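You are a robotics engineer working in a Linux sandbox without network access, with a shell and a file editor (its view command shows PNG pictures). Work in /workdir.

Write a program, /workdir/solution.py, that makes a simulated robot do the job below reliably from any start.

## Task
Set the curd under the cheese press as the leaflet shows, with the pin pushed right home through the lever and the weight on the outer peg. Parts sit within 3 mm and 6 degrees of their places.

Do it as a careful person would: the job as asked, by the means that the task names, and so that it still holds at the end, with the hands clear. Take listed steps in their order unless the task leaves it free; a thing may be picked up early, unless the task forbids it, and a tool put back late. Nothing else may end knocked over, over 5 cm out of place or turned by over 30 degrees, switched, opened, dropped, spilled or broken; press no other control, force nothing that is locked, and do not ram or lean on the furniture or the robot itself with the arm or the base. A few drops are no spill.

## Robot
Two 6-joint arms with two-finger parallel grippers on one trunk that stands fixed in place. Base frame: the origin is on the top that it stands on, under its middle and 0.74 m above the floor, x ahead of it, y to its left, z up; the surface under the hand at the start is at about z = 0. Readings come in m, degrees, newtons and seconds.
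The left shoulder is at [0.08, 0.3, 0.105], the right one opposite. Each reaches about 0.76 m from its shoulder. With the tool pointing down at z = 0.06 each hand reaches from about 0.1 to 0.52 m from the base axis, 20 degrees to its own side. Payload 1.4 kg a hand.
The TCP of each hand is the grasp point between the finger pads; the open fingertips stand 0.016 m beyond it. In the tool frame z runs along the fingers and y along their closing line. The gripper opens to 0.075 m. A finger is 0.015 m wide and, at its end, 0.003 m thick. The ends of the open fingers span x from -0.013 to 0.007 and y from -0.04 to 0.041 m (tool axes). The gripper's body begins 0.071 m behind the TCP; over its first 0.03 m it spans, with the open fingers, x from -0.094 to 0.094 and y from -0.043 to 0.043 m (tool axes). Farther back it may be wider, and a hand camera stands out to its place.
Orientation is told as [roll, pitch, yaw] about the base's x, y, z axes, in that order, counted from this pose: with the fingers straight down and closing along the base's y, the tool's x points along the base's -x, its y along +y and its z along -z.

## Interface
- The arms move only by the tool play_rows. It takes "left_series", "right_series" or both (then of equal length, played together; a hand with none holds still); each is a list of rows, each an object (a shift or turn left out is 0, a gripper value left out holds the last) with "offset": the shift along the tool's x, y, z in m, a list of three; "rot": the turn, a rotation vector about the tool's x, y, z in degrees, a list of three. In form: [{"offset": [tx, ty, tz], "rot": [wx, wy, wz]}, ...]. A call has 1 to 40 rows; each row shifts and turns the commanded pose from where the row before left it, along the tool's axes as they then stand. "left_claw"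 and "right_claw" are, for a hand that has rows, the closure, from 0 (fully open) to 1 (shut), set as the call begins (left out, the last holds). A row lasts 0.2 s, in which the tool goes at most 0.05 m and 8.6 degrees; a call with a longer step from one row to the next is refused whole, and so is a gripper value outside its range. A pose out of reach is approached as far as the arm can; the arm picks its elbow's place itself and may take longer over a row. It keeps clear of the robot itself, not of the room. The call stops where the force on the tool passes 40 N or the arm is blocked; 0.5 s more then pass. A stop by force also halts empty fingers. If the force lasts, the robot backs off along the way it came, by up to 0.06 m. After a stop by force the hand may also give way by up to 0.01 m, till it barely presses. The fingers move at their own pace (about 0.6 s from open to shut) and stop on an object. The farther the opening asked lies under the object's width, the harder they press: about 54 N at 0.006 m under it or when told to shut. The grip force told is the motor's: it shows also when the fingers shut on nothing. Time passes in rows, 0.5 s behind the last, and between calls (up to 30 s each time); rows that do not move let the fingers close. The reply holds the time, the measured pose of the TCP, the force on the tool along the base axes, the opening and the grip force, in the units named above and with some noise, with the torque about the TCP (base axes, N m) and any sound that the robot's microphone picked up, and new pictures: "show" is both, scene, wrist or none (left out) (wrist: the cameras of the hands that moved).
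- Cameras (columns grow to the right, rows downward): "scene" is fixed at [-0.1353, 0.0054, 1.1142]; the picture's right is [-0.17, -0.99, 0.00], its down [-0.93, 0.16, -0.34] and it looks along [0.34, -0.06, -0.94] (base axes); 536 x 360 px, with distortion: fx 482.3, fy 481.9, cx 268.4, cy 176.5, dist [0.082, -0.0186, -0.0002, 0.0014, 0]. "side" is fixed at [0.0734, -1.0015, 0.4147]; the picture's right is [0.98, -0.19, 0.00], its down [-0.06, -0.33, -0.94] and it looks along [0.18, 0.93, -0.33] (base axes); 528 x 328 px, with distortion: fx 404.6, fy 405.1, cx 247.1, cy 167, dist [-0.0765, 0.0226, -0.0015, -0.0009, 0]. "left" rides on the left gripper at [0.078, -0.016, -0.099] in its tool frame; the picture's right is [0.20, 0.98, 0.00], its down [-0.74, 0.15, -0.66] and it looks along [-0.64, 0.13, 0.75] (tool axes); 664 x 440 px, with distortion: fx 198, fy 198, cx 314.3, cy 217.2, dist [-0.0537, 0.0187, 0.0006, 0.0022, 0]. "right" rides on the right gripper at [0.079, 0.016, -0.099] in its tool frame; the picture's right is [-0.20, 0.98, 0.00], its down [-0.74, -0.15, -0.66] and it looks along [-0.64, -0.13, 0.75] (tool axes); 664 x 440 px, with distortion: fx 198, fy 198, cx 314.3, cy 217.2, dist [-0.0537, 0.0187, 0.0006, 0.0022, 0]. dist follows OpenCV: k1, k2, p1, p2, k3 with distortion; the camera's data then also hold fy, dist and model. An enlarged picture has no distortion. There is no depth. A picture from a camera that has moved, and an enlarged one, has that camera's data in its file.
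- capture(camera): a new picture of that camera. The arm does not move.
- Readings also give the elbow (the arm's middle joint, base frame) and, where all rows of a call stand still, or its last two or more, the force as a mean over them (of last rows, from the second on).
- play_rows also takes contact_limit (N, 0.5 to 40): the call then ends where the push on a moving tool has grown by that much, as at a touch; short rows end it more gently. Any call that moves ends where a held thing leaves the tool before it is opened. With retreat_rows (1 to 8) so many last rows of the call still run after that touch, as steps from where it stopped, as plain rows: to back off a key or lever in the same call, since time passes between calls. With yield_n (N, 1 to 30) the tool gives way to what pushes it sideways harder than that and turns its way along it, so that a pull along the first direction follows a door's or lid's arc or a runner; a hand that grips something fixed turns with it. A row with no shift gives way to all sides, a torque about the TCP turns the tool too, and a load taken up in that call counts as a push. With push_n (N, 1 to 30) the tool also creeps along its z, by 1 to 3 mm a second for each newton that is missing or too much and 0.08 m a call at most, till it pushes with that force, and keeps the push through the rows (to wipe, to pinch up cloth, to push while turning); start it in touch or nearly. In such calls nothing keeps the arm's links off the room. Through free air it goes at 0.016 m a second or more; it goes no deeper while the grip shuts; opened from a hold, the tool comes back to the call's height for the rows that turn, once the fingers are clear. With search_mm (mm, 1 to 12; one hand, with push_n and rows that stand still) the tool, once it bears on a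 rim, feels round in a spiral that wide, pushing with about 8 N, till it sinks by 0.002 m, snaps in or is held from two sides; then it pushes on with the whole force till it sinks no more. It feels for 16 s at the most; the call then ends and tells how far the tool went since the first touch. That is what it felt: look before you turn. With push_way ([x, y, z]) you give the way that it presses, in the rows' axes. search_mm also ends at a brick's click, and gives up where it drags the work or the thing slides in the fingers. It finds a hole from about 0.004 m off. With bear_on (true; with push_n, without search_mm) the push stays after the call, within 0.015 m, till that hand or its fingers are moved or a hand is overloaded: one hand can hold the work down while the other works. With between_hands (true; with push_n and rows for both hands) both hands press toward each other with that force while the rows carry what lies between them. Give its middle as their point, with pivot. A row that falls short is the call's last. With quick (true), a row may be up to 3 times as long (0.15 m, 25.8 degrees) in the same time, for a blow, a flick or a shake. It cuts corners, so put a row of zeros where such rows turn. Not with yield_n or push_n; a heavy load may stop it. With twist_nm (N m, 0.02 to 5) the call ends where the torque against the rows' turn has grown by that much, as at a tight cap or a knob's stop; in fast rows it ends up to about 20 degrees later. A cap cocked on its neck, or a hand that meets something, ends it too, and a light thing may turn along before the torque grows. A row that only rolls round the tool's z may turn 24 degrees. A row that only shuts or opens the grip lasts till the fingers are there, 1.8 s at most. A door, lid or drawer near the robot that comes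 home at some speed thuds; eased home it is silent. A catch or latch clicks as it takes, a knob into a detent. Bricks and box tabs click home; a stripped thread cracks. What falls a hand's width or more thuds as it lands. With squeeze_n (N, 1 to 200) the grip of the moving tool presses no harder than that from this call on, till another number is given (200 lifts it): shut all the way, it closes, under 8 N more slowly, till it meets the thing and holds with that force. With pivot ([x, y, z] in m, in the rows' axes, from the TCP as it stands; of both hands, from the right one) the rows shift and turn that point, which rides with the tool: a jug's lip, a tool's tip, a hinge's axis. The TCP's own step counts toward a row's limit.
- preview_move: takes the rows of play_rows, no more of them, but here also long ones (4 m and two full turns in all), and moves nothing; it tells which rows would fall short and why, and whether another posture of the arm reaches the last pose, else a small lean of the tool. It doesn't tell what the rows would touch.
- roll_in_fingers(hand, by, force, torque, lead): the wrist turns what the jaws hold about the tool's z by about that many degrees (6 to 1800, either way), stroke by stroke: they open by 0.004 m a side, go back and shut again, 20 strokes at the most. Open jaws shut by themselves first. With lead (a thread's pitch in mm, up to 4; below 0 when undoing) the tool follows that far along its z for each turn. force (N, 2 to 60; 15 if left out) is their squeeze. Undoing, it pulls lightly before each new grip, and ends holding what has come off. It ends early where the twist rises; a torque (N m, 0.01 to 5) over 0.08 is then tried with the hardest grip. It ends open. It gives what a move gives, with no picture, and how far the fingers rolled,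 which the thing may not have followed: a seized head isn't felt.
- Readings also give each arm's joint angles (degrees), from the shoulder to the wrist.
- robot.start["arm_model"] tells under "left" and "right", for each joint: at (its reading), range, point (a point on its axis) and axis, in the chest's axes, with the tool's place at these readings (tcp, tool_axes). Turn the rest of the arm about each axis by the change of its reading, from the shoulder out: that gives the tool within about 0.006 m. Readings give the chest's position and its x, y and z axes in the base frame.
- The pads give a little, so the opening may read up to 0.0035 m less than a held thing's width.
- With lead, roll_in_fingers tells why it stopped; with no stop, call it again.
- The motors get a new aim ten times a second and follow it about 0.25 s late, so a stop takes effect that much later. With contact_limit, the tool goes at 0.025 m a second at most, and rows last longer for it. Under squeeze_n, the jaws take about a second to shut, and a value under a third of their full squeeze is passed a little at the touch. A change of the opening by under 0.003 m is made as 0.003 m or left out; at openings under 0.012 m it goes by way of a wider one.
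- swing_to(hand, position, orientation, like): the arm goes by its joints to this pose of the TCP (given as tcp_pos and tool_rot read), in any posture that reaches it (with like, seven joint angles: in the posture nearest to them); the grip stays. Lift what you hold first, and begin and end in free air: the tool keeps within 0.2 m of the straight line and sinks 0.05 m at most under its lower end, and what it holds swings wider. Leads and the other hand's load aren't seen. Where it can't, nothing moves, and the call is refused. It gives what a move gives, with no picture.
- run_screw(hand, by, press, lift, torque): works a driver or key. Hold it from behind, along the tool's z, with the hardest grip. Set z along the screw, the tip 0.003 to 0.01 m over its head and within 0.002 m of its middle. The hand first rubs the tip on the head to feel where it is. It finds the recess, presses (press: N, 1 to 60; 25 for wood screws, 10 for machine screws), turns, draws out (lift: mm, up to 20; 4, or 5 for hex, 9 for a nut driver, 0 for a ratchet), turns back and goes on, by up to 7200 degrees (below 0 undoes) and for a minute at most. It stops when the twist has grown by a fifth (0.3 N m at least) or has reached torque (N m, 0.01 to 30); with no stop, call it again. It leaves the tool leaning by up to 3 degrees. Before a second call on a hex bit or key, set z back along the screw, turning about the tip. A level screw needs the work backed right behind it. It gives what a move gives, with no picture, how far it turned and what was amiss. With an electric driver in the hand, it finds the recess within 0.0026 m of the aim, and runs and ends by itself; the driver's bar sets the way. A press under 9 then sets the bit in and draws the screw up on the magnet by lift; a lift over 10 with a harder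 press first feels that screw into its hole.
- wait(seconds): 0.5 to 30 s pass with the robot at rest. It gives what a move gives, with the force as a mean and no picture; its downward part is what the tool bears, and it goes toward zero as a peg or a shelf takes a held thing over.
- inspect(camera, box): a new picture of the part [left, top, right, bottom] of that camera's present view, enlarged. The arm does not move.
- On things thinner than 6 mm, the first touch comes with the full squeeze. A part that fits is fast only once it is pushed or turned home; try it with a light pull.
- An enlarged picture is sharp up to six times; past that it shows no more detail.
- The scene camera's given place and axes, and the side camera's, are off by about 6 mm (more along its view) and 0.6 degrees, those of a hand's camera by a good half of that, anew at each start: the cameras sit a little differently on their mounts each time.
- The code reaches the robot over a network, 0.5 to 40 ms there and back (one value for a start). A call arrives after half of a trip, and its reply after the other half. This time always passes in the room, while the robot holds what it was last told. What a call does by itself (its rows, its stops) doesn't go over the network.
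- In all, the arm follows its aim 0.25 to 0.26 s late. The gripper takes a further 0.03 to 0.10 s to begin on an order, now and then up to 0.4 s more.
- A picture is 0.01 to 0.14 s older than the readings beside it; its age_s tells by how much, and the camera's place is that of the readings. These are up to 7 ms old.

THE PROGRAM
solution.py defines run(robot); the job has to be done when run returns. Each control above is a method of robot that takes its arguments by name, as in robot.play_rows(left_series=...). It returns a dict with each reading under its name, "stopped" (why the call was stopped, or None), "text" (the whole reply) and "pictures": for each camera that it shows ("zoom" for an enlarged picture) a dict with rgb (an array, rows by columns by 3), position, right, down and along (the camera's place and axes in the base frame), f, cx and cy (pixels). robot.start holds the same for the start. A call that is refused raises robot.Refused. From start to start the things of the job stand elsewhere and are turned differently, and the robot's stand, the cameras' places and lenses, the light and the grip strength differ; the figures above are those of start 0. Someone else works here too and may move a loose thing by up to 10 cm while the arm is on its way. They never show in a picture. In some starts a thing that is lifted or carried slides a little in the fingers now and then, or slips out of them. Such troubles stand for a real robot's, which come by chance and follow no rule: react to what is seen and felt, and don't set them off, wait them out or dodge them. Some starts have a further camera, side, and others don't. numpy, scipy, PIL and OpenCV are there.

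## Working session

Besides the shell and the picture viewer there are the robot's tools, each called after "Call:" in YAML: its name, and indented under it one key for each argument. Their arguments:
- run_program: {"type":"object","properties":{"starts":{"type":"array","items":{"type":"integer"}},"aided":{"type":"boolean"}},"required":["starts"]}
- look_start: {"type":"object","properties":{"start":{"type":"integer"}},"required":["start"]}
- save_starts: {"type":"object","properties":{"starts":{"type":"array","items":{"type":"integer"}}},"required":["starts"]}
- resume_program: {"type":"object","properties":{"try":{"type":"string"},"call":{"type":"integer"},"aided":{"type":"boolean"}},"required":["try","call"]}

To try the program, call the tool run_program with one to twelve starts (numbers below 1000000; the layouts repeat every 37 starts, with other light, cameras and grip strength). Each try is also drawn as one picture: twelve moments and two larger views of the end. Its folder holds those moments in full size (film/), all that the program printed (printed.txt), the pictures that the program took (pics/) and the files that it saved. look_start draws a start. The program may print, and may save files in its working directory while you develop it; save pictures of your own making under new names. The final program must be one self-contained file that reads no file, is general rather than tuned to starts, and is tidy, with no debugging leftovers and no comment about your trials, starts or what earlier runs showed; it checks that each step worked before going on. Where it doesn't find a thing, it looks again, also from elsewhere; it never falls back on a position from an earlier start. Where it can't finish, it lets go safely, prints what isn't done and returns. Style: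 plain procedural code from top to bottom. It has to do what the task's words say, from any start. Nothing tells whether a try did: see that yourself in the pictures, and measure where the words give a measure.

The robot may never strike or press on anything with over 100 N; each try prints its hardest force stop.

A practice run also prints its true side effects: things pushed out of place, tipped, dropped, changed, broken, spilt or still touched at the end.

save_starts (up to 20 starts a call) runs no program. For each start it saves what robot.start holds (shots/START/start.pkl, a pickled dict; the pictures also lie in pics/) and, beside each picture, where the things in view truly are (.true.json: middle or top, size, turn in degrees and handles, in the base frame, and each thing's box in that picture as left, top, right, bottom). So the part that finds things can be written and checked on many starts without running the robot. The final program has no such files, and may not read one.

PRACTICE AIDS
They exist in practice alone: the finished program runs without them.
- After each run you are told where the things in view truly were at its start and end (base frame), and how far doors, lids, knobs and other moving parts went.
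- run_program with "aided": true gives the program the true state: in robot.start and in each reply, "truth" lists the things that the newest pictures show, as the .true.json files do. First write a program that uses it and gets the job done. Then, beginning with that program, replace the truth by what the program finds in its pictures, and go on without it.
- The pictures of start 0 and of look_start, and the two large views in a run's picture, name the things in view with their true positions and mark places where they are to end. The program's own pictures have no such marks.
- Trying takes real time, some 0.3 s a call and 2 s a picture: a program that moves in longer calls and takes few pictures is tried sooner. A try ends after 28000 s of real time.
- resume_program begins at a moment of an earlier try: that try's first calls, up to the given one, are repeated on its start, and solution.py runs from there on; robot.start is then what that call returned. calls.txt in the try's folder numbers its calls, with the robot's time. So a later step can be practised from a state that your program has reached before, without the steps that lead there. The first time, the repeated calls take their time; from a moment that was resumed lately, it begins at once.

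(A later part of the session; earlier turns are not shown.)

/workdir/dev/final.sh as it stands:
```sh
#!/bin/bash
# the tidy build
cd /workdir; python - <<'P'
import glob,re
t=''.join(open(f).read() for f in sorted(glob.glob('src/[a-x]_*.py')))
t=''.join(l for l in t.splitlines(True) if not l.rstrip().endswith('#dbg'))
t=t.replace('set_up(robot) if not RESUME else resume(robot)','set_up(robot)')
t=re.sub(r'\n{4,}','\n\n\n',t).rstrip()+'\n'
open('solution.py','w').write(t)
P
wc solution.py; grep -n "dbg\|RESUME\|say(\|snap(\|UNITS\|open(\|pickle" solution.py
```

```bash
cd /workdir; grep -n "FORCED" -A22 runs/078_start302/log.txt | cut -c1-200; dev/final.sh; cmp solution.py dev/solution077.py && echo same
```

```text
41:FORCED OFF
42-press 0.85 [ 0.2 -0.1 -0.3  0.   0.  -0.1]
43-[v010_press]
44-placed lever True 0.65 [ 5.5  0.1 -1.2  0.3 -0.3 -0.9]
45-[v011_on_lever]
46-seated lever [-1.2  5.5  1. ]
47-===== pin
48-plan right 2.27 8 [ 24. -23. 116.  57. -21. -64.] vetoes 0
49-press 0.83 [-0.5  0.2  0.3  0.   0.1 -0. ]
50-[v012_press]
51-settle [ 0.1   0.11 -0.74 -0.26 -0.04 -0.06] 2
52-push lever [1.8 7.  2.5 6.3 0.7 2.8] [ 1.2 -0.1  1.6]
53-choose pin [-inf 5.35] 6.85 right None
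54-checkpoint 459 pin
55-plan right 5.35 65 [ -5.   7. 128.  58. -10.  34.] vetoes 0
56-look pin 0.74 [ 0.2  2.1 -0.9  0.8  1.  -0.2] [ 220.9 -241.8    9.1]
57-[v013_look_pin]
58-plan right 4.89 65 [ -6.   8. 128.  59. -11.  34.] vetoes 0
59-settle [ 0.21  0.51 -0.22  0.09 -0.15  0.05] 2
60-look pin 0.79 [ 0.3  0.5 -0.3  0.7  0.8  0.1] [ 221.2 -241.3    9.1]
61-[v014_look_pin]
62-plan right 4.64 65 [ -6.   9. 127.  59. -12.  34.] vetoes 0
63-settle [-0.17  0.14 -0.17 -0.28 -0.06 -0.02] 4
  2376  16196 122642 solution.py
same
```

Call:
run_program:
  starts: [320,321,322,323,324,325,326,32,33,34,35,36]

```text
start 320: the program ran to its end; ended at 669 s after 511 calls; force stops 0; side effects: none; picture: runs/079_start320/film.png
truly, at the start (base frame, m): whey dish middle [0.427, 0.191, 0.011], turned -61.0 degrees; cheese mould middle [0.136, -0.13, 0.035], turned -164.0 degrees; cheese curd middle [0.162, 0.241, 0.029], turned -152.0 degrees; wooden follower middle [0.468, -0.171, 0.018], turned 175.0 degrees; push rod middle [0.187, -0.472, 0.022], turned 110.0 degrees; press lever middle [0.504, -0.417, 0.021], turned -109.0 degrees; pivot pin middle [0.373, -0.246, 0.01], turned 109.0 degrees; iron weight middle [0.335, -0.4, 0.023], turned 18.0 degrees; pin rest middle [0.35, -0.325, 0.014], turned -90.0 degrees; lever rest middle [0.454, -0.42, 0.007], turned -100.0 degrees; rod rest middle [0.255, -0.415, 0.01], turned -90.0 degrees; curd slate middle [0.217, 0.234, 0.004], turned -69.0 degrees; ripening cheese middle [0.65, -0.465, 0.034], turned -90.0 degrees; leaflet middle [0.643, -0.035, 0.133], turned -93.0 degrees; ripening cheese middle [0.65, -0.54, 0.034], turned -90.0 degrees; ripening slats middle [0.65, -0.54, 0.007],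 turned -90.0 degrees
truly, at the end (base frame, m): whey dish middle [0.3, -0.085, 0.031], turned -108.0 degrees; cheese mould middle [0.3, -0.084, 0.059], turned 166.0 degrees; cheese curd middle [0.3, -0.084, 0.048], turned 124.0 degrees; wooden follower middle [0.299, -0.084, 0.09], turned -125.0 degrees; push rod middle [0.3, -0.084, 0.116], turned -174.0 degrees; press lever middle [0.3, -0.103, 0.158], turned -90.0 degrees; pivot pin middle [0.292, 0.005, 0.15], turned -90.0 degrees; iron weight middle [0.3, -0.206, 0.182], turned 49.0 degrees
The curd is under the press.

start 321: the program ran to its end; ended at 568 s after 412 calls; force stops 0; side effects: none; picture: runs/079_start321/film.png
truly, at the start (base frame, m): whey dish middle [0.137, 0.126, 0.011], turned -113.0 degrees; cheese mould middle [0.449, 0.046, 0.035], turned 61.0 degrees; cheese curd middle [0.409, 0.266, 0.028], turned 179.0 degrees; wooden follower middle [0.204, -0.169, 0.018], turned 10.0 degrees; push rod middle [0.339, -0.21, 0.022], turned -144.0 degrees; press lever middle [0.499, -0.367, 0.014], turned -120.0 degrees; pivot pin middle [0.395, -0.134, 0.01], turned -1.0 degrees; iron weight middle [0.363, -0.406, 0.023], turned 176.0 degrees; lever rest middle [0.436, -0.302, 0.007], turned -89.0 degrees; curd slate middle [0.4, 0.204, 0.004], turned -125.0 degrees; pin rest middle [0.45, -0.161, 0.014], turned -120.0 degrees; rod rest middle [0.255, -0.315, 0.01], turned -90.0 degrees; ripening cheese middle [0.65, -0.365, 0.034], turned -90.0 degrees; ripening cheese middle [0.65, -0.44, 0.034], turned -90.0 degrees; ripening slats middle [0.65, -0.44, 0.007], turned -90.0 degrees; leaflet middle [0.637, 0.073, 0.133], turned -95.0 degrees
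truly, at the end (base frame, m): whey dish middle [0.3, 0.016, 0.031], turned -112.0 degrees; cheese mould middle [0.3, 0.016, 0.059], turned 90.0 degrees; cheese curd middle [0.301, 0.015, 0.048], turned 146.0 degrees; wooden follower middle [0.299, 0.016, 0.09], turned 10.0 degrees; push rod middle [0.299, 0.016, 0.116], turned -99.0 degrees; press lever middle [0.299, -0.003, 0.158], turned -90.0 degrees; pivot pin middle [0.293, 0.105, 0.15], turned -89.0 degrees; iron weight middle [0.3, -0.107, 0.182], turned -123.0 degrees
The curd is under the press.

start 322: the program ran to its end; ended at 581 s after 431 calls; force stops 0; side effects: none; picture: runs/079_start322/film.png
truly, at the start (base frame, m): whey dish middle [0.421, 0.019, 0.011], turned 4.0 degrees; cheese mould middle [0.203, 0.015, 0.035], turned -81.0 degrees; cheese curd middle [0.229, 0.165, 0.028], turned -8.0 degrees; wooden follower middle [0.138, -0.446, 0.018], turned -101.0 degrees; push rod middle [0.264, -0.349, 0.022], turned -150.0 degrees; press lever middle [0.446, -0.283, 0.021], turned 96.0 degrees; pivot pin middle [0.371, -0.343, 0.01], turned 114.0 degrees; iron weight middle [0.341, -0.515, 0.023], turned -164.0 degrees; pin rest middle [0.35, -0.425, 0.014], turned -90.0 degrees; curd slate middle [0.29, 0.167, 0.004], turned -106.0 degrees; lever rest middle [0.445, -0.5, 0.007], turned -90.0 degrees; rod rest middle [0.255, -0.515, 0.01], turned -90.0 degrees; leaflet middle [0.627, -0.055, 0.133], turned -84.0 degrees; ripening cheese middle [0.65, -0.565, 0.034], turned -90.0 degrees; ripening cheese middle [0.65, -0.64, 0.034], turned -90.0 degrees; ripening slats middle [0.65, -0.64, 0.007], turned -90.0 degrees
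truly, at the end (base frame, m): whey dish middle [0.3, -0.186, 0.031], turned 33.0 degrees; cheese mould middle [0.3, -0.185, 0.059], turned -67.0 degrees; cheese curd middle [0.3, -0.184, 0.048], turned 2.0 degrees; wooden follower middle [0.3, -0.185, 0.09], turned 35.0 degrees; push rod middle [0.3, -0.184, 0.116], turned -135.0 degrees; press lever middle [0.3, -0.203, 0.158], turned -90.0 degrees; pivot pin middle [0.292, -0.095, 0.15], turned -90.0 degrees; iron weight middle [0.3, -0.306, 0.182], turned -134.0 degrees
The curd is under the press.

start 323: the program ran to its end; ended at 590 s after 441 calls; force stops 0; side effects: none; picture: runs/079_start323/film.png
truly, at the start (base frame, m): whey dish middle [0.408, 0.259, 0.011], turned -16.0 degrees; cheese mould middle [0.154, 0.216, 0.035], turned -162.0 degrees; cheese curd middle [0.275, 0.197, 0.024], turned 92.0 degrees; wooden follower middle [0.424, 0.059, 0.018], turned 110.0 degrees; push rod middle [0.204, -0.217, 0.022], turned -37.0 degrees; press lever middle [0.498, -0.314, 0.035], turned -60.0 degrees; pivot pin middle [0.381, -0.304, 0.01], turned -65.0 degrees; iron weight middle [0.243, -0.432, 0.023], turned -117.0 degrees; pin rest middle [0.35, -0.225, 0.014], turned -90.0 degrees; lever rest middle [0.499, -0.316, 0.007], turned -60.0 degrees; curd slate middle [0.275, 0.345, 0.004], turned -90.0 degrees; rod rest middle [0.255, -0.315, 0.01], turned -90.0 degrees; ripening cheese middle [0.65, -0.365, 0.034], turned -90.0 degrees; ripening cheese middle [0.65, -0.44, 0.034], turned -90.0 degrees; leaflet middle [0.646, 0.097, 0.133], turned -87.0 degrees; ripening slats middle [0.65, -0.44, 0.007], turned -90.0 degrees
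truly, at the end (base frame, m): whey dish middle [0.299, 0.015, 0.031], turned -63.0 degrees; cheese mould middle [0.3, 0.015, 0.059], turned 153.0 degrees; cheese curd middle [0.3, 0.015, 0.048], turned 167.0 degrees; wooden follower middle [0.3, 0.016, 0.09], turned -131.0 degrees; push rod middle [0.3, 0.016, 0.116], turned -7.0 degrees; press lever middle [0.3, -0.003, 0.158], turned -90.0 degrees; pivot pin middle [0.292, 0.105, 0.15], turned -90.0 degrees; iron weight middle [0.3, -0.106, 0.182], turned -25.0 degrees
The curd is under the press.

start 324: the program ran to its end; ended at 601 s after 432 calls; force stops 0; side effects: none; picture: runs/079_start324/film.png
truly, at the start (base frame, m): whey dish middle [0.427, 0.168, 0.011], turned 39.0 degrees; cheese mould middle [0.24, 0.224, 0.035], turned 23.0 degrees; cheese curd middle [0.058, 0.143, 0.024], turned -53.0 degrees; wooden follower middle [0.479, -0.164, 0.018], turned -81.0 degrees; push rod middle [0.172, -0.111, 0.022], turned 142.0 degrees; press lever middle [0.516, -0.343, 0.014], turned -75.0 degrees; pivot pin middle [0.329, -0.165, 0.01], turned -135.0 degrees; iron weight middle [0.337, -0.338, 0.023], turned -93.0 degrees; pin rest middle [0.35, -0.225, 0.014], turned -90.0 degrees; lever rest middle [0.449, -0.368, 0.007], turned -60.0 degrees; curd slate middle [0.275, 0.345, 0.004], turned -90.0 degrees; rod rest middle [0.255, -0.315, 0.01], turned -90.0 degrees; ripening cheese middle [0.65, -0.365, 0.034], turned -90.0 degrees; ripening cheese middle [0.65, -0.44, 0.034], turned -90.0 degrees; ripening slats middle [0.65, -0.44, 0.007], turned -90.0 degrees; ripening cheese middle [0.65, -0.515, 0.034], turned -90.0 degrees
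truly, at the end (base frame, m): whey dish middle [0.301, 0.015, 0.031], turned -65.0 degrees; cheese mould middle [0.301, 0.016, 0.059], turned 8.0 degrees; cheese curd middle [0.3, 0.014, 0.048], turned -127.0 degrees; wooden follower middle [0.3, 0.015, 0.09], turned -37.0 degrees; push rod middle [0.3, 0.014, 0.116], turned 158.0 degrees; press lever middle [0.301, -0.003, 0.158], turned -90.0 degrees; pivot pin middle [0.293, 0.105, 0.15], turned 91.0 degrees; iron weight middle [0.3, -0.107, 0.182], turned -47.0 degrees
The curd is under the press.

start 325: the program ran to its end; ended at 1031 s after 730 calls; force stops 0; side effects: none; picture: runs/079_start325/film.png
truly, at the start (base frame, m): whey dish middle [0.376, 0.011, 0.011], turned -79.0 degrees; cheese mould middle [0.138, 0.129, 0.035], turned 136.0 degrees; cheese curd middle [0.38, 0.188, 0.024], turned -33.0 degrees; wooden follower middle [0.173, -0.333, 0.018], turned -25.0 degrees; push rod middle [0.145, -0.542, 0.022], turned 128.0 degrees; press lever middle [0.555, -0.353, 0.015], turned -17.0 degrees; pivot pin middle [0.31, -0.417, 0.01], turned 170.0 degrees; iron weight middle [0.33, -0.563, 0.023], turned -95.0 degrees; lever rest middle [0.442, -0.366, 0.007], turned -94.0 degrees; pin rest middle [0.34, -0.439, 0.014], turned -110.0 degrees; curd slate middle [0.275, 0.145, 0.004], turned -90.0 degrees; rod rest middle [0.255, -0.515, 0.01], turned -90.0 degrees; leaflet middle [0.634, -0.035, 0.133], turned -93.0 degrees; ripening cheese middle [0.65, -0.565, 0.034], turned -90.0 degrees; ripening cheese middle [0.65, -0.64, 0.034], turned -90.0 degrees; ripening slats middle [0.65, -0.64, 0.007], turned -90.0 degrees
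truly, at the end (base frame, m): whey dish middle [0.3, -0.184, 0.031], turned -141.0 degrees; cheese mould middle [0.3, -0.184, 0.059], turned 152.0 degrees; cheese curd middle [0.301, -0.185, 0.048], turned -71.0 degrees; wooden follower middle [0.299, -0.184, 0.09], turned -161.0 degrees; push rod middle [0.299, -0.185, 0.116], turned -128.0 degrees; press lever middle [0.301, -0.203, 0.158], turned -90.0 degrees; pivot pin middle [0.292, -0.095, 0.15], turned 90.0 degrees; iron weight middle [0.301, -0.306, 0.182], turned -50.0 degrees
Trouble: the lever cannot be put in as it is held
Trouble: the pin does not sit right
Trouble: the pin does not sit right
The curd is under the press.

start 326: the program ran to its end; ended at 523 s after 422 calls; force stops 0; side effects: none; picture: runs/079_start326/film.png
truly, at the start (base frame, m): whey dish middle [0.41, 0.258, 0.011], turned -169.0 degrees; cheese mould middle [0.427, 0.033, 0.035], turned -5.0 degrees; cheese curd middle [0.15, 0.141, 0.024], turned -166.0 degrees; wooden follower middle [0.134, -0.008, 0.018], turned 133.0 degrees; push rod middle [0.193, -0.098, 0.022], turned -44.0 degrees; press lever middle [0.438, -0.347, 0.035], turned -90.0 degrees; pivot pin middle [0.248, -0.199, 0.01], turned -122.0 degrees; iron weight middle [0.344, -0.341, 0.023], turned -13.0 degrees; lever rest middle [0.438, -0.349, 0.007], turned -90.0 degrees; curd slate middle [0.275, 0.345, 0.004], turned -90.0 degrees; pin rest middle [0.292, -0.221, 0.014], turned -78.0 degrees; rod rest middle [0.255, -0.315, 0.01], turned -90.0 degrees; ripening cheese middle [0.65, -0.365, 0.034], turned -90.0 degrees; ripening cheese middle [0.65, -0.44, 0.034], turned -90.0 degrees; ripening slats middle [0.65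, -0.44, 0.007], turned -90.0 degrees; ripening cheese middle [0.65, -0.515, 0.034], turned -90.0 degrees
truly, at the end (base frame, m): whey dish middle [0.3, 0.015, 0.031], turned 172.0 degrees; cheese mould middle [0.3, 0.015, 0.059], turned -20.0 degrees; cheese curd middle [0.3, 0.014, 0.048], turned 164.0 degrees; wooden follower middle [0.299, 0.016, 0.09], turned 133.0 degrees; push rod middle [0.3, 0.016, 0.116], turned -74.0 degrees; press lever middle [0.3, -0.003, 0.158], turned -90.0 degrees; pivot pin middle [0.292, 0.105, 0.15], turned -89.0 degrees; iron weight middle [0.3, -0.107, 0.182], turned 47.0 degrees
The curd is under the press.

start 32: the program ran to its end; ended at 994 s after 545 calls; force stops 0; side effects: none; picture: runs/079_start32/film.png
truly, at the start (base frame, m): whey dish middle [0.357, 0.256, 0.011], turned 20.0 degrees; cheese mould middle [0.436, 0.043, 0.035], turned -1.0 degrees; cheese curd middle [0.238, 0.381, 0.03], turned -169.0 degrees; wooden follower middle [0.399, -0.155, 0.018], turned 39.0 degrees; push rod middle [0.078, -0.115, 0.022], turned -115.0 degrees; press lever middle [0.601, -0.239, 0.026], turned 36.0 degrees; pivot pin middle [0.286, -0.23, 0.024], turned -128.0 degrees; iron weight middle [0.318, -0.381, 0.023], turned -5.0 degrees; pin rest middle [0.284, -0.229, 0.014], turned -128.0 degrees; rod rest middle [0.255, -0.315, 0.01], turned -90.0 degrees; lever rest middle [0.538, -0.249, 0.007], turned -102.0 degrees; curd slate middle [0.197, 0.355, 0.004], turned -88.0 degrees; ripening cheese middle [0.65, -0.365, 0.034], turned -90.0 degrees; leaflet middle [0.621, 0.105, 0.133], turned -92.0 degrees; ripening cheese middle [0.65, -0.44, 0.034], turned -90.0 degrees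; ripening slats middle [0.65, -0.44, 0.007], turned -90.0 degrees
truly, at the end (base frame, m): whey dish middle [0.3, 0.015, 0.031], turned -43.0 degrees; cheese mould middle [0.3, 0.016, 0.059], turned -17.0 degrees; cheese curd middle [0.299, 0.016, 0.048], turned 159.0 degrees; wooden follower middle [0.301, 0.016, 0.09], turned 85.0 degrees; push rod middle [0.301, 0.016, 0.116], turned -122.0 degrees; press lever middle [0.3, -0.003, 0.158], turned -90.0 degrees; pivot pin middle [0.292, 0.105, 0.15], turned -90.0 degrees; iron weight middle [0.301, -0.106, 0.182], turned 40.0 degrees
Trouble: stopped in row 1 (right hand): the held thing left the tool; the commanded pose is now the measured one
Trouble: the rod is not where it was
The curd is under the press.

start 33: the program ran to its end; ended at 571 s after 432 calls; force stops 0; side effects: none; picture: runs/079_start33/film.png
truly, at the start (base frame, m): whey dish middle [0.357, 0.547, 0.011], turned 106.0 degrees; cheese mould middle [0.081, 0.501, 0.035], turned 27.0 degrees; cheese curd middle [0.254, 0.678, 0.031], turned 149.0 degrees; wooden follower middle [0.446, 0.286, 0.018], turned -80.0 degrees; push rod middle [0.122, 0.023, 0.022], turned 72.0 degrees; press lever middle [0.456, 0.012, 0.033], turned -78.0 degrees; pivot pin middle [0.298, 0.092, 0.01], turned 3.0 degrees; iron weight middle [0.242, -0.088, 0.023], turned -17.0 degrees; leaflet middle [0.618, 0.416, 0.133], turned -82.0 degrees; pin rest middle [0.35, 0.075, 0.014], turned -90.0 degrees; lever rest middle [0.432, 0.059, 0.007], turned -90.0 degrees; ripening cheese middle [0.65, -0.215, 0.034], turned -90.0 degrees; ripening cheese middle [0.65, -0.14, 0.034], turned -90.0 degrees; ripening slats middle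 [0.65, -0.14, 0.007], turned -90.0 degrees; rod rest middle [0.255, -0.015, 0.01], turned -90.0 degrees; ripening cheese middle [0.65, -0.065, 0.034], turned -90.0 degrees
truly, at the end (base frame, m): whey dish middle [0.3, 0.316, 0.031], turned 104.0 degrees; cheese mould middle [0.3, 0.316, 0.059], turned 87.0 degrees; cheese curd middle [0.299, 0.315, 0.048], turned 119.0 degrees; wooden follower middle [0.3, 0.317, 0.09], turned -64.0 degrees; push rod middle [0.3, 0.316, 0.116], turned 177.0 degrees; press lever middle [0.3, 0.297, 0.158], turned -90.0 degrees; pivot pin middle [0.292, 0.405, 0.15], turned -90.0 degrees; iron weight middle [0.299, 0.194, 0.182], turned 29.0 degrees
The curd is under the press.

start 34: the program ran to its end; ended at 576 s after 428 calls; force stops 0; side effects: none; picture: runs/079_start34/film.png
truly, at the start (base frame, m): whey dish middle [0.449, 0.321, 0.011], turned 89.0 degrees; cheese mould middle [0.07, 0.136, 0.035], turned -78.0 degrees; cheese curd middle [0.392, 0.222, 0.024], turned -11.0 degrees; wooden follower middle [0.45, 0.104, 0.018], turned -11.0 degrees; push rod middle [0.174, -0.123, 0.022], turned -122.0 degrees; press lever middle [0.501, -0.307, 0.021], turned -94.0 degrees; pivot pin middle [0.321, -0.286, 0.01], turned -110.0 degrees; iron weight middle [0.243, -0.424, 0.023], turned 40.0 degrees; lever rest middle [0.445, -0.3, 0.007], turned -90.0 degrees; curd slate middle [0.275, 0.345, 0.004], turned -90.0 degrees; pin rest middle [0.36, -0.177, 0.014], turned -84.0 degrees; rod rest middle [0.255, -0.315, 0.01], turned -90.0 degrees; ripening cheese middle [0.65, -0.365, 0.034], turned -90.0 degrees; ripening cheese middle [0.65, -0.44, 0.034], turned -90.0 degrees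; leaflet middle [0.632, 0.079, 0.133], turned -89.0 degrees; ripening slats middle [0.65, -0.44, 0.007], turned -90.0 degrees
truly, at the end (base frame, m): whey dish middle [0.299, 0.016, 0.031], turned 42.0 degrees; cheese mould middle [0.3, 0.016, 0.059], turned -108.0 degrees; cheese curd middle [0.299, 0.015, 0.048], turned 5.0 degrees; wooden follower middle [0.301, 0.016, 0.09], turned 62.0 degrees; push rod middle [0.301, 0.016, 0.116], turned -93.0 degrees; press lever middle [0.3, -0.003, 0.158], turned -90.0 degrees; pivot pin middle [0.292, 0.105, 0.15], turned -89.0 degrees; iron weight middle [0.3, -0.107, 0.183], turned 134.0 degrees
The curd is under the press.

start 35: the program ran to its end; ended at 691 s after 483 calls; force stops 0; side effects: none; picture: runs/079_start35/film.png
truly, at the start (base frame, m): whey dish middle [0.373, 0.035, 0.011], turned 114.0 degrees; cheese mould middle [0.145, -0.18, 0.035], turned 152.0 degrees; cheese curd middle [0.176, 0.051, 0.031], turned 41.0 degrees; wooden follower middle [0.421, -0.288, 0.018], turned -168.0 degrees; push rod middle [0.128, -0.44, 0.022], turned -10.0 degrees; press lever middle [0.477, -0.503, 0.035], turned 66.0 degrees; pivot pin middle [0.245, -0.424, 0.01], turned -62.0 degrees; iron weight middle [0.32, -0.589, 0.023], turned 11.0 degrees; rod rest middle [0.255, -0.515, 0.01], turned -90.0 degrees; pin rest middle [0.321, -0.438, 0.014], turned -101.0 degrees; curd slate middle [0.188, 0.082, 0.004], turned -54.0 degrees; lever rest middle [0.46, -0.501, 0.007], turned -108.0 degrees; leaflet middle [0.599, -0.063, 0.133], turned -84.0 degrees
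truly, at the end (base frame, m): whey dish middle [0.3, -0.184, 0.031], turned 50.0 degrees; cheese mould middle [0.3, -0.184, 0.059], turned 103.0 degrees; cheese curd middle [0.299, -0.184, 0.048], turned 12.0 degrees; wooden follower middle [0.299, -0.185, 0.09], turned -136.0 degrees; push rod middle [0.299, -0.184, 0.116], turned 21.0 degrees; press lever middle [0.3, -0.203, 0.158], turned -90.0 degrees; pivot pin middle [0.292, -0.095, 0.15], turned 90.0 degrees; iron weight middle [0.301, -0.307, 0.182], turned 51.0 degrees
The curd is under the press.

start 36: the program ran to its end; ended at 666 s after 464 calls; force stops 0; side effects: none; picture: runs/079_start36/film.png
truly, at the start (base frame, m): whey dish middle [0.307, 0.187, 0.011], turned 76.0 degrees; cheese mould middle [0.194, -0.15, 0.035], turned -59.0 degrees; cheese curd middle [0.149, 0.044, 0.031], turned -54.0 degrees; wooden follower middle [0.095, -0.496, 0.018], turned 118.0 degrees; push rod middle [0.178, -0.472, 0.022], turned 132.0 degrees; press lever middle [0.475, -0.47, 0.035], turned -112.0 degrees; pivot pin middle [0.275, -0.343, 0.023], turned 4.0 degrees; iron weight middle [0.356, -0.593, 0.023], turned -52.0 degrees; pin rest middle [0.35, -0.425, 0.014], turned -90.0 degrees; lever rest middle [0.495, -0.454, 0.007], turned -109.0 degrees; rod rest middle [0.255, -0.515, 0.01], turned -90.0 degrees; leaflet middle [0.621, -0.042, 0.133], turned -99.0 degrees; curd slate middle [0.181, 0.025, 0.004], turned -106.0 degrees; ripening cheese middle [0.65, -0.565, 0.034], turned -90.0 degrees; ripening cheese middle [0.65, -0.64, 0.034], turned -90.0 degrees; ripening slats middle [0.65, -0.64, 0.007], turned -90.0 degrees
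truly, at the end (base frame, m): whey dish middle [0.299, -0.184, 0.031], turned 46.0 degrees; cheese mould middle [0.3, -0.184, 0.059], turned 44.0 degrees; cheese curd middle [0.299, -0.185, 0.048], turned -99.0 degrees; wooden follower middle [0.3, -0.185, 0.09], turned -75.0 degrees; push rod middle [0.299, -0.185, 0.116], turned -168.0 degrees; press lever middle [0.3, -0.203, 0.158], turned -90.0 degrees; pivot pin middle [0.292, -0.095, 0.15], turned -90.0 degrees; iron weight middle [0.3, -0.307, 0.182], turned -9.0 degrees
The curd is under the press.
```

```bash
cd /workdir; cmp solution.py dev/solution077.py && echo "same as tested"; cmp solution.py runs/079_start36/solution.py && echo "same as run 079"; ls runs/079_start325; for r in runs/077_start* runs/079_start*; do n=$(grep -c Trouble $r/printed.txt); [ $n -gt 0 ] && { echo "== $r"; cat $r/printed.txt; }; done; echo; head -5 runs/079_start32/calls.txt | cut -c1-220; for r in runs/077_start* runs/079_start*; do grep -H -i "left the tool\|thud" $r/calls.txt | cut -c1-260; done
```

```text
same as tested
same as run 079
calls.txt
film
film.png
pics
printed.txt
solution.py
== runs/077_start309
Trouble: stopped in row 6 (right hand): the held thing left the tool; the commanded pose is now the measured one
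The curd is under the press.
== runs/077_start313
Trouble: the follower is not where it was
The curd is under the press.
== runs/079_start32
Trouble: stopped in row 1 (right hand): the held thing left the tool; the commanded pose is now the measured one
Trouble: the rod is not where it was
The curd is under the press.
== runs/079_start325
Trouble: the lever cannot be put in as it is held
Trouble: the pin does not sit right
Trouble: the pin does not sit right
The curd is under the press.

1 2.4 s play_rows
2 4.7 s play_rows
3 5.9 s play_rows
4 9.0 s play_rows
5 10.2 s play_rows
```

View /workdir/runs/079_start32/film.png

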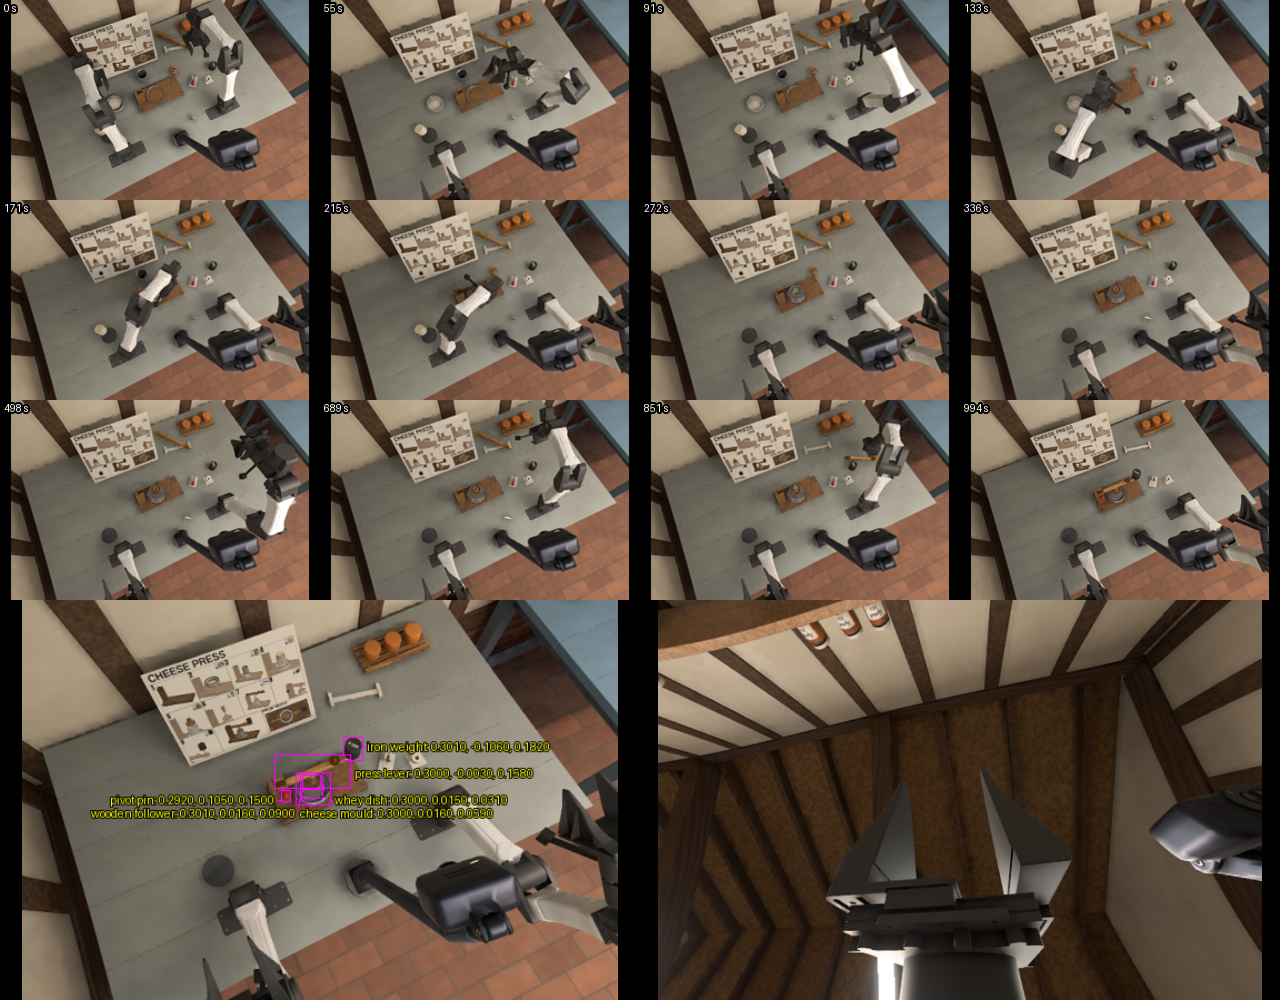

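View /workdir/runs/079_start325/film.png

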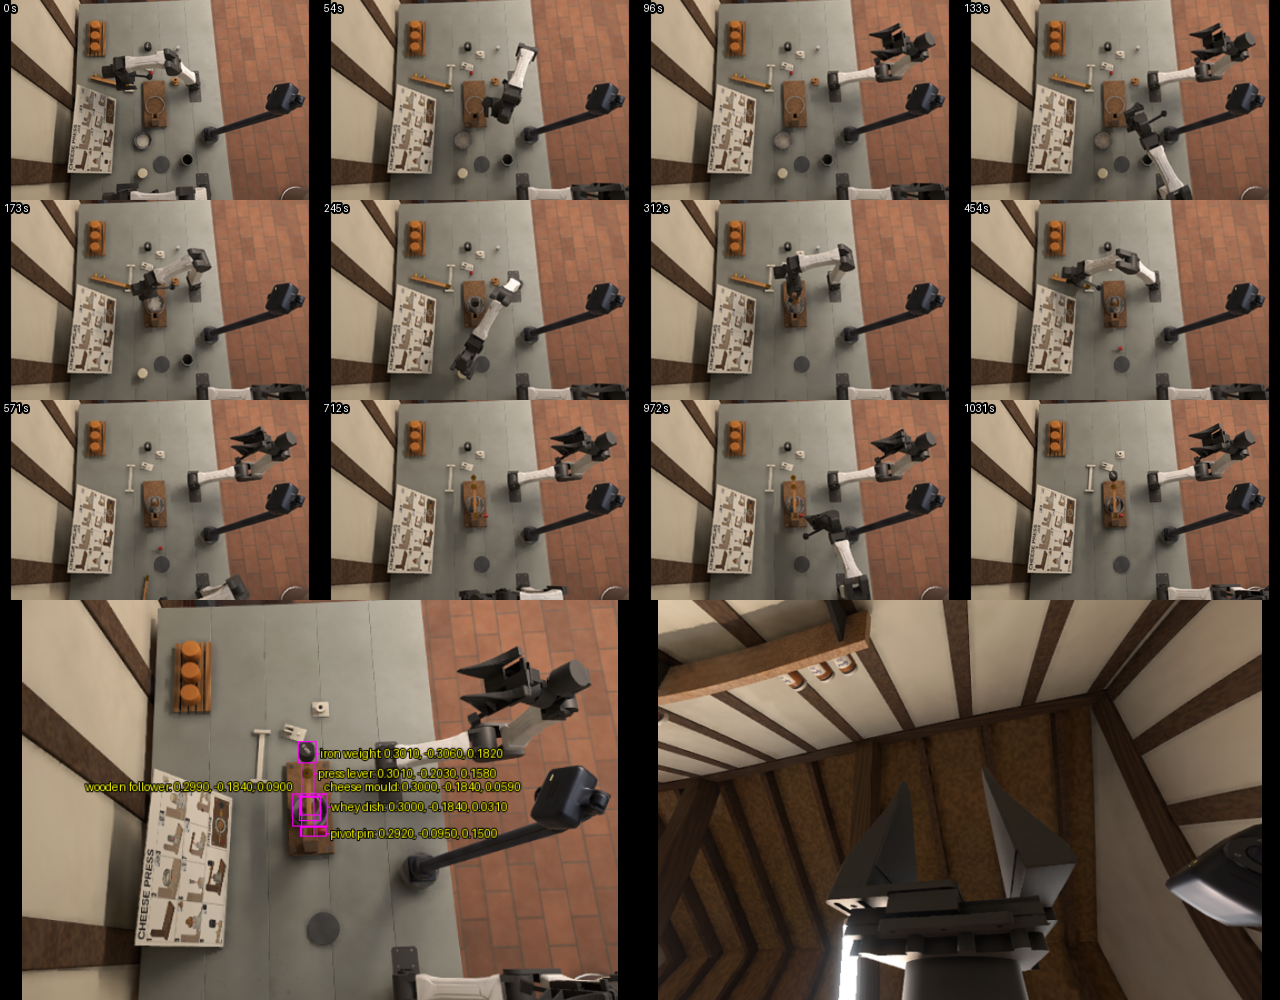

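```bash
cd /workdir; ls runs/079_start325/pics | wc -l; ls runs/079_start325/pics | tail -150 | grep png | tr '\n' ' '; echo; sed -n '470,730p' runs/079_start325/calls.txt | awk '{printf "%s:%s:%s ", $1,$2,substr($4,1,4)}'; echo; ls runs/077_start309/pics | grep png | tr '\n' ' '; ls runs/077_start309/film
```

```text
378
508_zoom.png 512_zoom.png 514_zoom.png 515_zoom.png 523_zoom.png 525_zoom.png 526_zoom.png 528_zoom.png 539_zoom.png 553_zoom.png 561_zoom.png 562_zoom.png 563_zoom.png 565_zoom.png 566_zoom.png 567_zoom.png 569_zoom.png 570_zoom.png 576_zoom.png 577_zoom.png 578_zoom.png 583_zoom.png 584_zoom.png 585_zoom.png 589_zoom.png 590_zoom.png 591_zoom.png 601_zoom.png 602_zoom.png 606_zoom.png 608_zoom.png 609_zoom.png 610_zoom.png 619_zoom.png 620_zoom.png 623_zoom.png 624_zoom.png 626_zoom.png 627_zoom.png 638_zoom.png 650_zoom.png 656_zoom.png 657_zoom.png 658_zoom.png 660_zoom.png 661_zoom.png 662_zoom.png 664_zoom.png 665_zoom.png 672_zoom.png 677_zoom.png 689_zoom.png 690_zoom.png 694_zoom.png 695_zoom.png 697_zoom.png 698_zoom.png 699_zoom.png 708_zoom.png 709_zoom.png 712_zoom.png 713_zoom.png 720_zoom.png 727_zoom.png 728_zoom.png 737_zoom.png 741_zoom.png 753_zoom.png 757_zoom.png 759_zoom.png 760_zoom.png 761_zoom.png 765_zoom.png 775_zoom.png 776_zoom.png 
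470:687.6:play 471:687.7:insp 472:688.6:play 473:688.7:insp 474:688.7:insp 475:689.5:play 476:690.3:play 477:691.0:play 478:691.7:play 479:692.5:play 480:694.3:play 481:695.0:play 482:695.0:insp 483:697.2:play 484:697.2:insp 485:697.4:insp 486:700.7:play 487:700.7:insp 488:702.3:play 489:704.0:play 490:712.2:play 491:715.6:play 492:718.1:play 493:721.3:play 494:721.3:prev 495:721.3:prev 496:725.6:play 497:725.6:insp 498:726.4:play 499:727.1:play 500:730.6:play 501:731.9:play 502:736.0:play 503:738.2:play 504:740.3:play 505:742.6:play 506:745.7:play 507:745.8:prev 508:745.8:prev 509:749.9:play 510:749.9:insp 511:750.7:play 512:751.5:play 513:752.2:play 514:752.9:play 515:760.5:play 516:762.1:play 517:765.2:play 518:765.2:insp 519:765.3:insp 520:765.6:insp 521:770.0:play 522:770.0:insp 523:770.1:insp 524:770.5:insp 525:774.2:play 526:774.2:insp 527:774.3:insp 528:777.9:play 529:778.8:prev 530:778.8:prev 531:785.4:play 532:786.5:play 533:786.6:insp 534:786.9:insp 535:789.6:insp 536:793.9:prev 537:794.0:prev 538:795.6:play 539:795.6:insp 540:796.0:insp 541:799.7:insp 542:804.7:prev 543:804.8:prev 544:805.9:play 545:805.9:insp 546:806.3:insp 547:810.1:insp 548:815.3:prev 549:815.3:prev 550:816.0:play 551:816.8:play 552:817.5:play 553:819.4:play 554:820.2:play 555:821.7:play 556:823.4:play 557:823.4:insp 558:823.6:insp 559:824.5:prev 560:824.5:prev 561:827.1:play 562:827.1:insp 563:828.1:play 564:828.1:insp 565:828.2:insp 566:828.4:insp 567:829.9:play 568:830.7:play 569:831.4:play 570:832.1:play 571:832.9:play 572:834.6:play 573:835.4:play 574:835.4:insp 575:835.5:insp 576:838.6:play 577:840.0:play 578:840.0:insp 579:840.2:insp 580:842.8:play 581:842.8:insp 582:843.0:insp 583:845.0:play 584:846.7:play 585:852.0:play 586:855.2:play 587:856.5:play 588:859.0:play 589:861.1:play 590:861.1:prev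 591:861.2:prev 592:865.4:play 593:865.4:insp 594:866.2:play 595:869.9:play 596:871.5:play 597:876.0:play 598:879.1:play 599:881.5:play 600:884.8:play 601:884.8:prev 602:884.9:prev 603:889.1:play 604:889.1:insp 605:889.9:play 606:890.6:play 607:895.1:play 608:896.2:play 609:901.5:play 610:901.5:insp 611:901.6:insp 612:901.9:insp 613:908.1:play 614:908.1:insp 615:908.2:insp 616:908.6:insp 617:912.0:play 618:912.0:insp 619:912.0:insp 620:915.8:play 621:916.7:prev 622:916.7:prev 623:923.0:play 624:924.1:play 625:924.1:insp 626:925.3:prev 627:925.3:prev 628:926.5:play 629:927.2:play 630:927.2:insp 631:928.4:prev 632:928.4:prev 633:929.1:play 634:929.9:play 635:930.6:play 636:931.3:play 637:932.1:play 638:934.2:play 639:934.9:play 640:936.5:play 641:938.0:play 642:938.0:insp 643:938.1:insp 644:939.1:prev 645:939.1:prev 646:943.3:play 647:943.3:insp 648:943.4:insp 649:945.2:play 650:945.2:insp 651:945.3:insp 652:945.5:insp 653:947.1:play 654:947.8:play 655:948.6:play 656:949.4:play 657:950.1:play 658:951.9:play 659:952.8:play 660:953.5:play 661:953.5:insp 662:953.7:insp 663:956.6:play 664:957.3:play 665:957.3:insp 666:957.4:insp 667:959.6:play 668:961.3:play 669:963.7:play 670:963.7:prev 671:963.8:prev 672:966.1:play 673:966.1:insp 674:966.9:play 675:967.6:play 676:971.0:play 677:972.4:play 678:975.1:play 679:975.1:insp 680:975.2:insp 681:980.7:play 682:983.8:play 683:985.1:play 684:988.8:play 685:988.9:prev 686:988.9:prev 687:991.7:play 688:993.0:play 689:993.0:insp 690:993.8:prev 691:993.9:prev 692:995.0:play 693:995.0:insp 694:995.9:prev 695:995.9:prev 696:996.6:play 697:997.4:play 698:998.1:play 699:998.9:play 700:999.6:play 701:1001.8:play 702:1002.5:play 703:1004.5:play 704:1006.2:play 705:1006.2:insp 706:1006.3:prev 707:1006.3:prev 708:1010.2:play 709:1010.2:insp 710:1011.2:play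 711:1011.2:insp 712:1011.3:insp 713:1011.4:insp 714:1012.2:play 715:1013.0:play 716:1014.5:play 717:1014.5:insp 718:1015.5:play 719:1016.3:play 720:1017.2:play 721:1018.1:play 722:1019.1:play 723:1020.2:play 724:1021.9:play 725:1024.0:play 726:1024.0:insp 727:1024.0:insp 728:1026.1:play 729:1028.3:play 730:1030.7:play 
000_left.png 000_right.png 000_scene.png 000_side.png 010_zoom.png 011_zoom.png 012_zoom.png 013_zoom.png 014_zoom.png 015_zoom.png 020_zoom.png 023_zoom.png 025_zoom.png 028_zoom.png 030_zoom.png 033_zoom.png 035_zoom.png 038_zoom.png 040_zoom.png 048_zoom.png 051_zoom.png 054_zoom.png 056_zoom.png 059_zoom.png 061_zoom.png 064_zoom.png 066_zoom.png 069_zoom.png 074_zoom.png 079_zoom.png 091_zoom.png 095_zoom.png 097_zoom.png 098_zoom.png 106_zoom.png 111_zoom.png 112_zoom.png 117_zoom.png 123_zoom.png 134_zoom.png 140_zoom.png 142_zoom.png 143_zoom.png 144_zoom.png 151_zoom.png 157_zoom.png 158_zoom.png 164_zoom.png 168_zoom.png 179_zoom.png 184_zoom.png 186_zoom.png 187_zoom.png 188_zoom.png 193_zoom.png 199_zoom.png 200_zoom.png 209_zoom.png 210_zoom.png 215_zoom.png 220_zoom.png 226_zoom.png 231_zoom.png 233_zoom.png 234_zoom.png 235_zoom.png 243_zoom.png 249_zoom.png 250_zoom.png 260_zoom.png 265_zoom.png 277_zoom.png 281_zoom.png 283_zoom.png 284_zoom.png 285_zoom.png 293_zoom.png 300_zoom.png 301_zoom.png 308_zoom.png 312_zoom.png 316_zoom.png 329_zoom.png 330_zoom.png 334_zoom.png 335_zoom.png 337_zoom.png 338_zoom.png 339_zoom.png 352_zoom.png 353_zoom.png 358_zoom.png 364_zoom.png 365_zoom.png 370_zoom.png 374_zoom.png 378_zoom.png 391_zoom.png 395_zoom.png 397_zoom.png 398_zoom.png 405_zoom.png 408_zoom.png 416_zoom.png 424_zoom.png 425_zoom.png 431_zoom.png 437_zoom.png 448_zoom.png 454_zoom.png 455_zoom.png 457_zoom.png 458_zoom.png 460_zoom.png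 461_zoom.png 465_zoom.png 466_zoom.png 467_zoom.png 468_zoom.png 469_zoom.png 470_zoom.png 471_zoom.png 472_zoom.png 480_zoom.png 484_zoom.png 492_zoom.png 496_zoom.png 498_zoom.png 499_zoom.png 500_zoom.png 507_zoom.png 517_zoom.png 518_zoom.png 00_0s.png
01_56s.png
02_92s.png
03_117s.png
04_152s.png
05_191s.png
06_239s.png
07_296s.png
08_369s.png
09_437s.png
10_539s.png
11_647s.png
```

```bash
cd /workdir; python - <<'E'
import cv2,glob,os,numpy as np
def sheet(run,lo,hi,out,cols=7,w=260):
    fs=[f for f in sorted(glob.glob(f'runs/{run}/pics/*_zoom.png')) if lo<=int(os.path.basename(f)[:3])<=hi]
    ims=[]
    for f in fs:
        im=cv2.resize(cv2.imread(f),(w,w*2//3),interpolation=cv2.INTER_AREA)
        cv2.putText(im,os.path.basename(f)[:3],(3,16),0,0.55,(0,255,255),2); ims.append(im)
    while len(ims)%cols: ims.append(np.zeros_like(ims[0]))
    cv2.imwrite(out,np.vstack([np.hstack(ims[i:i+cols]) for i in range(0,len(ims),cols)]))
sheet('079_start325',508,728,'/tmp/sheet325.png',8,230)
sheet('077_start309',424,518,'/tmp/sheet309.png',7,220)
E
```

```text
(no output)
```

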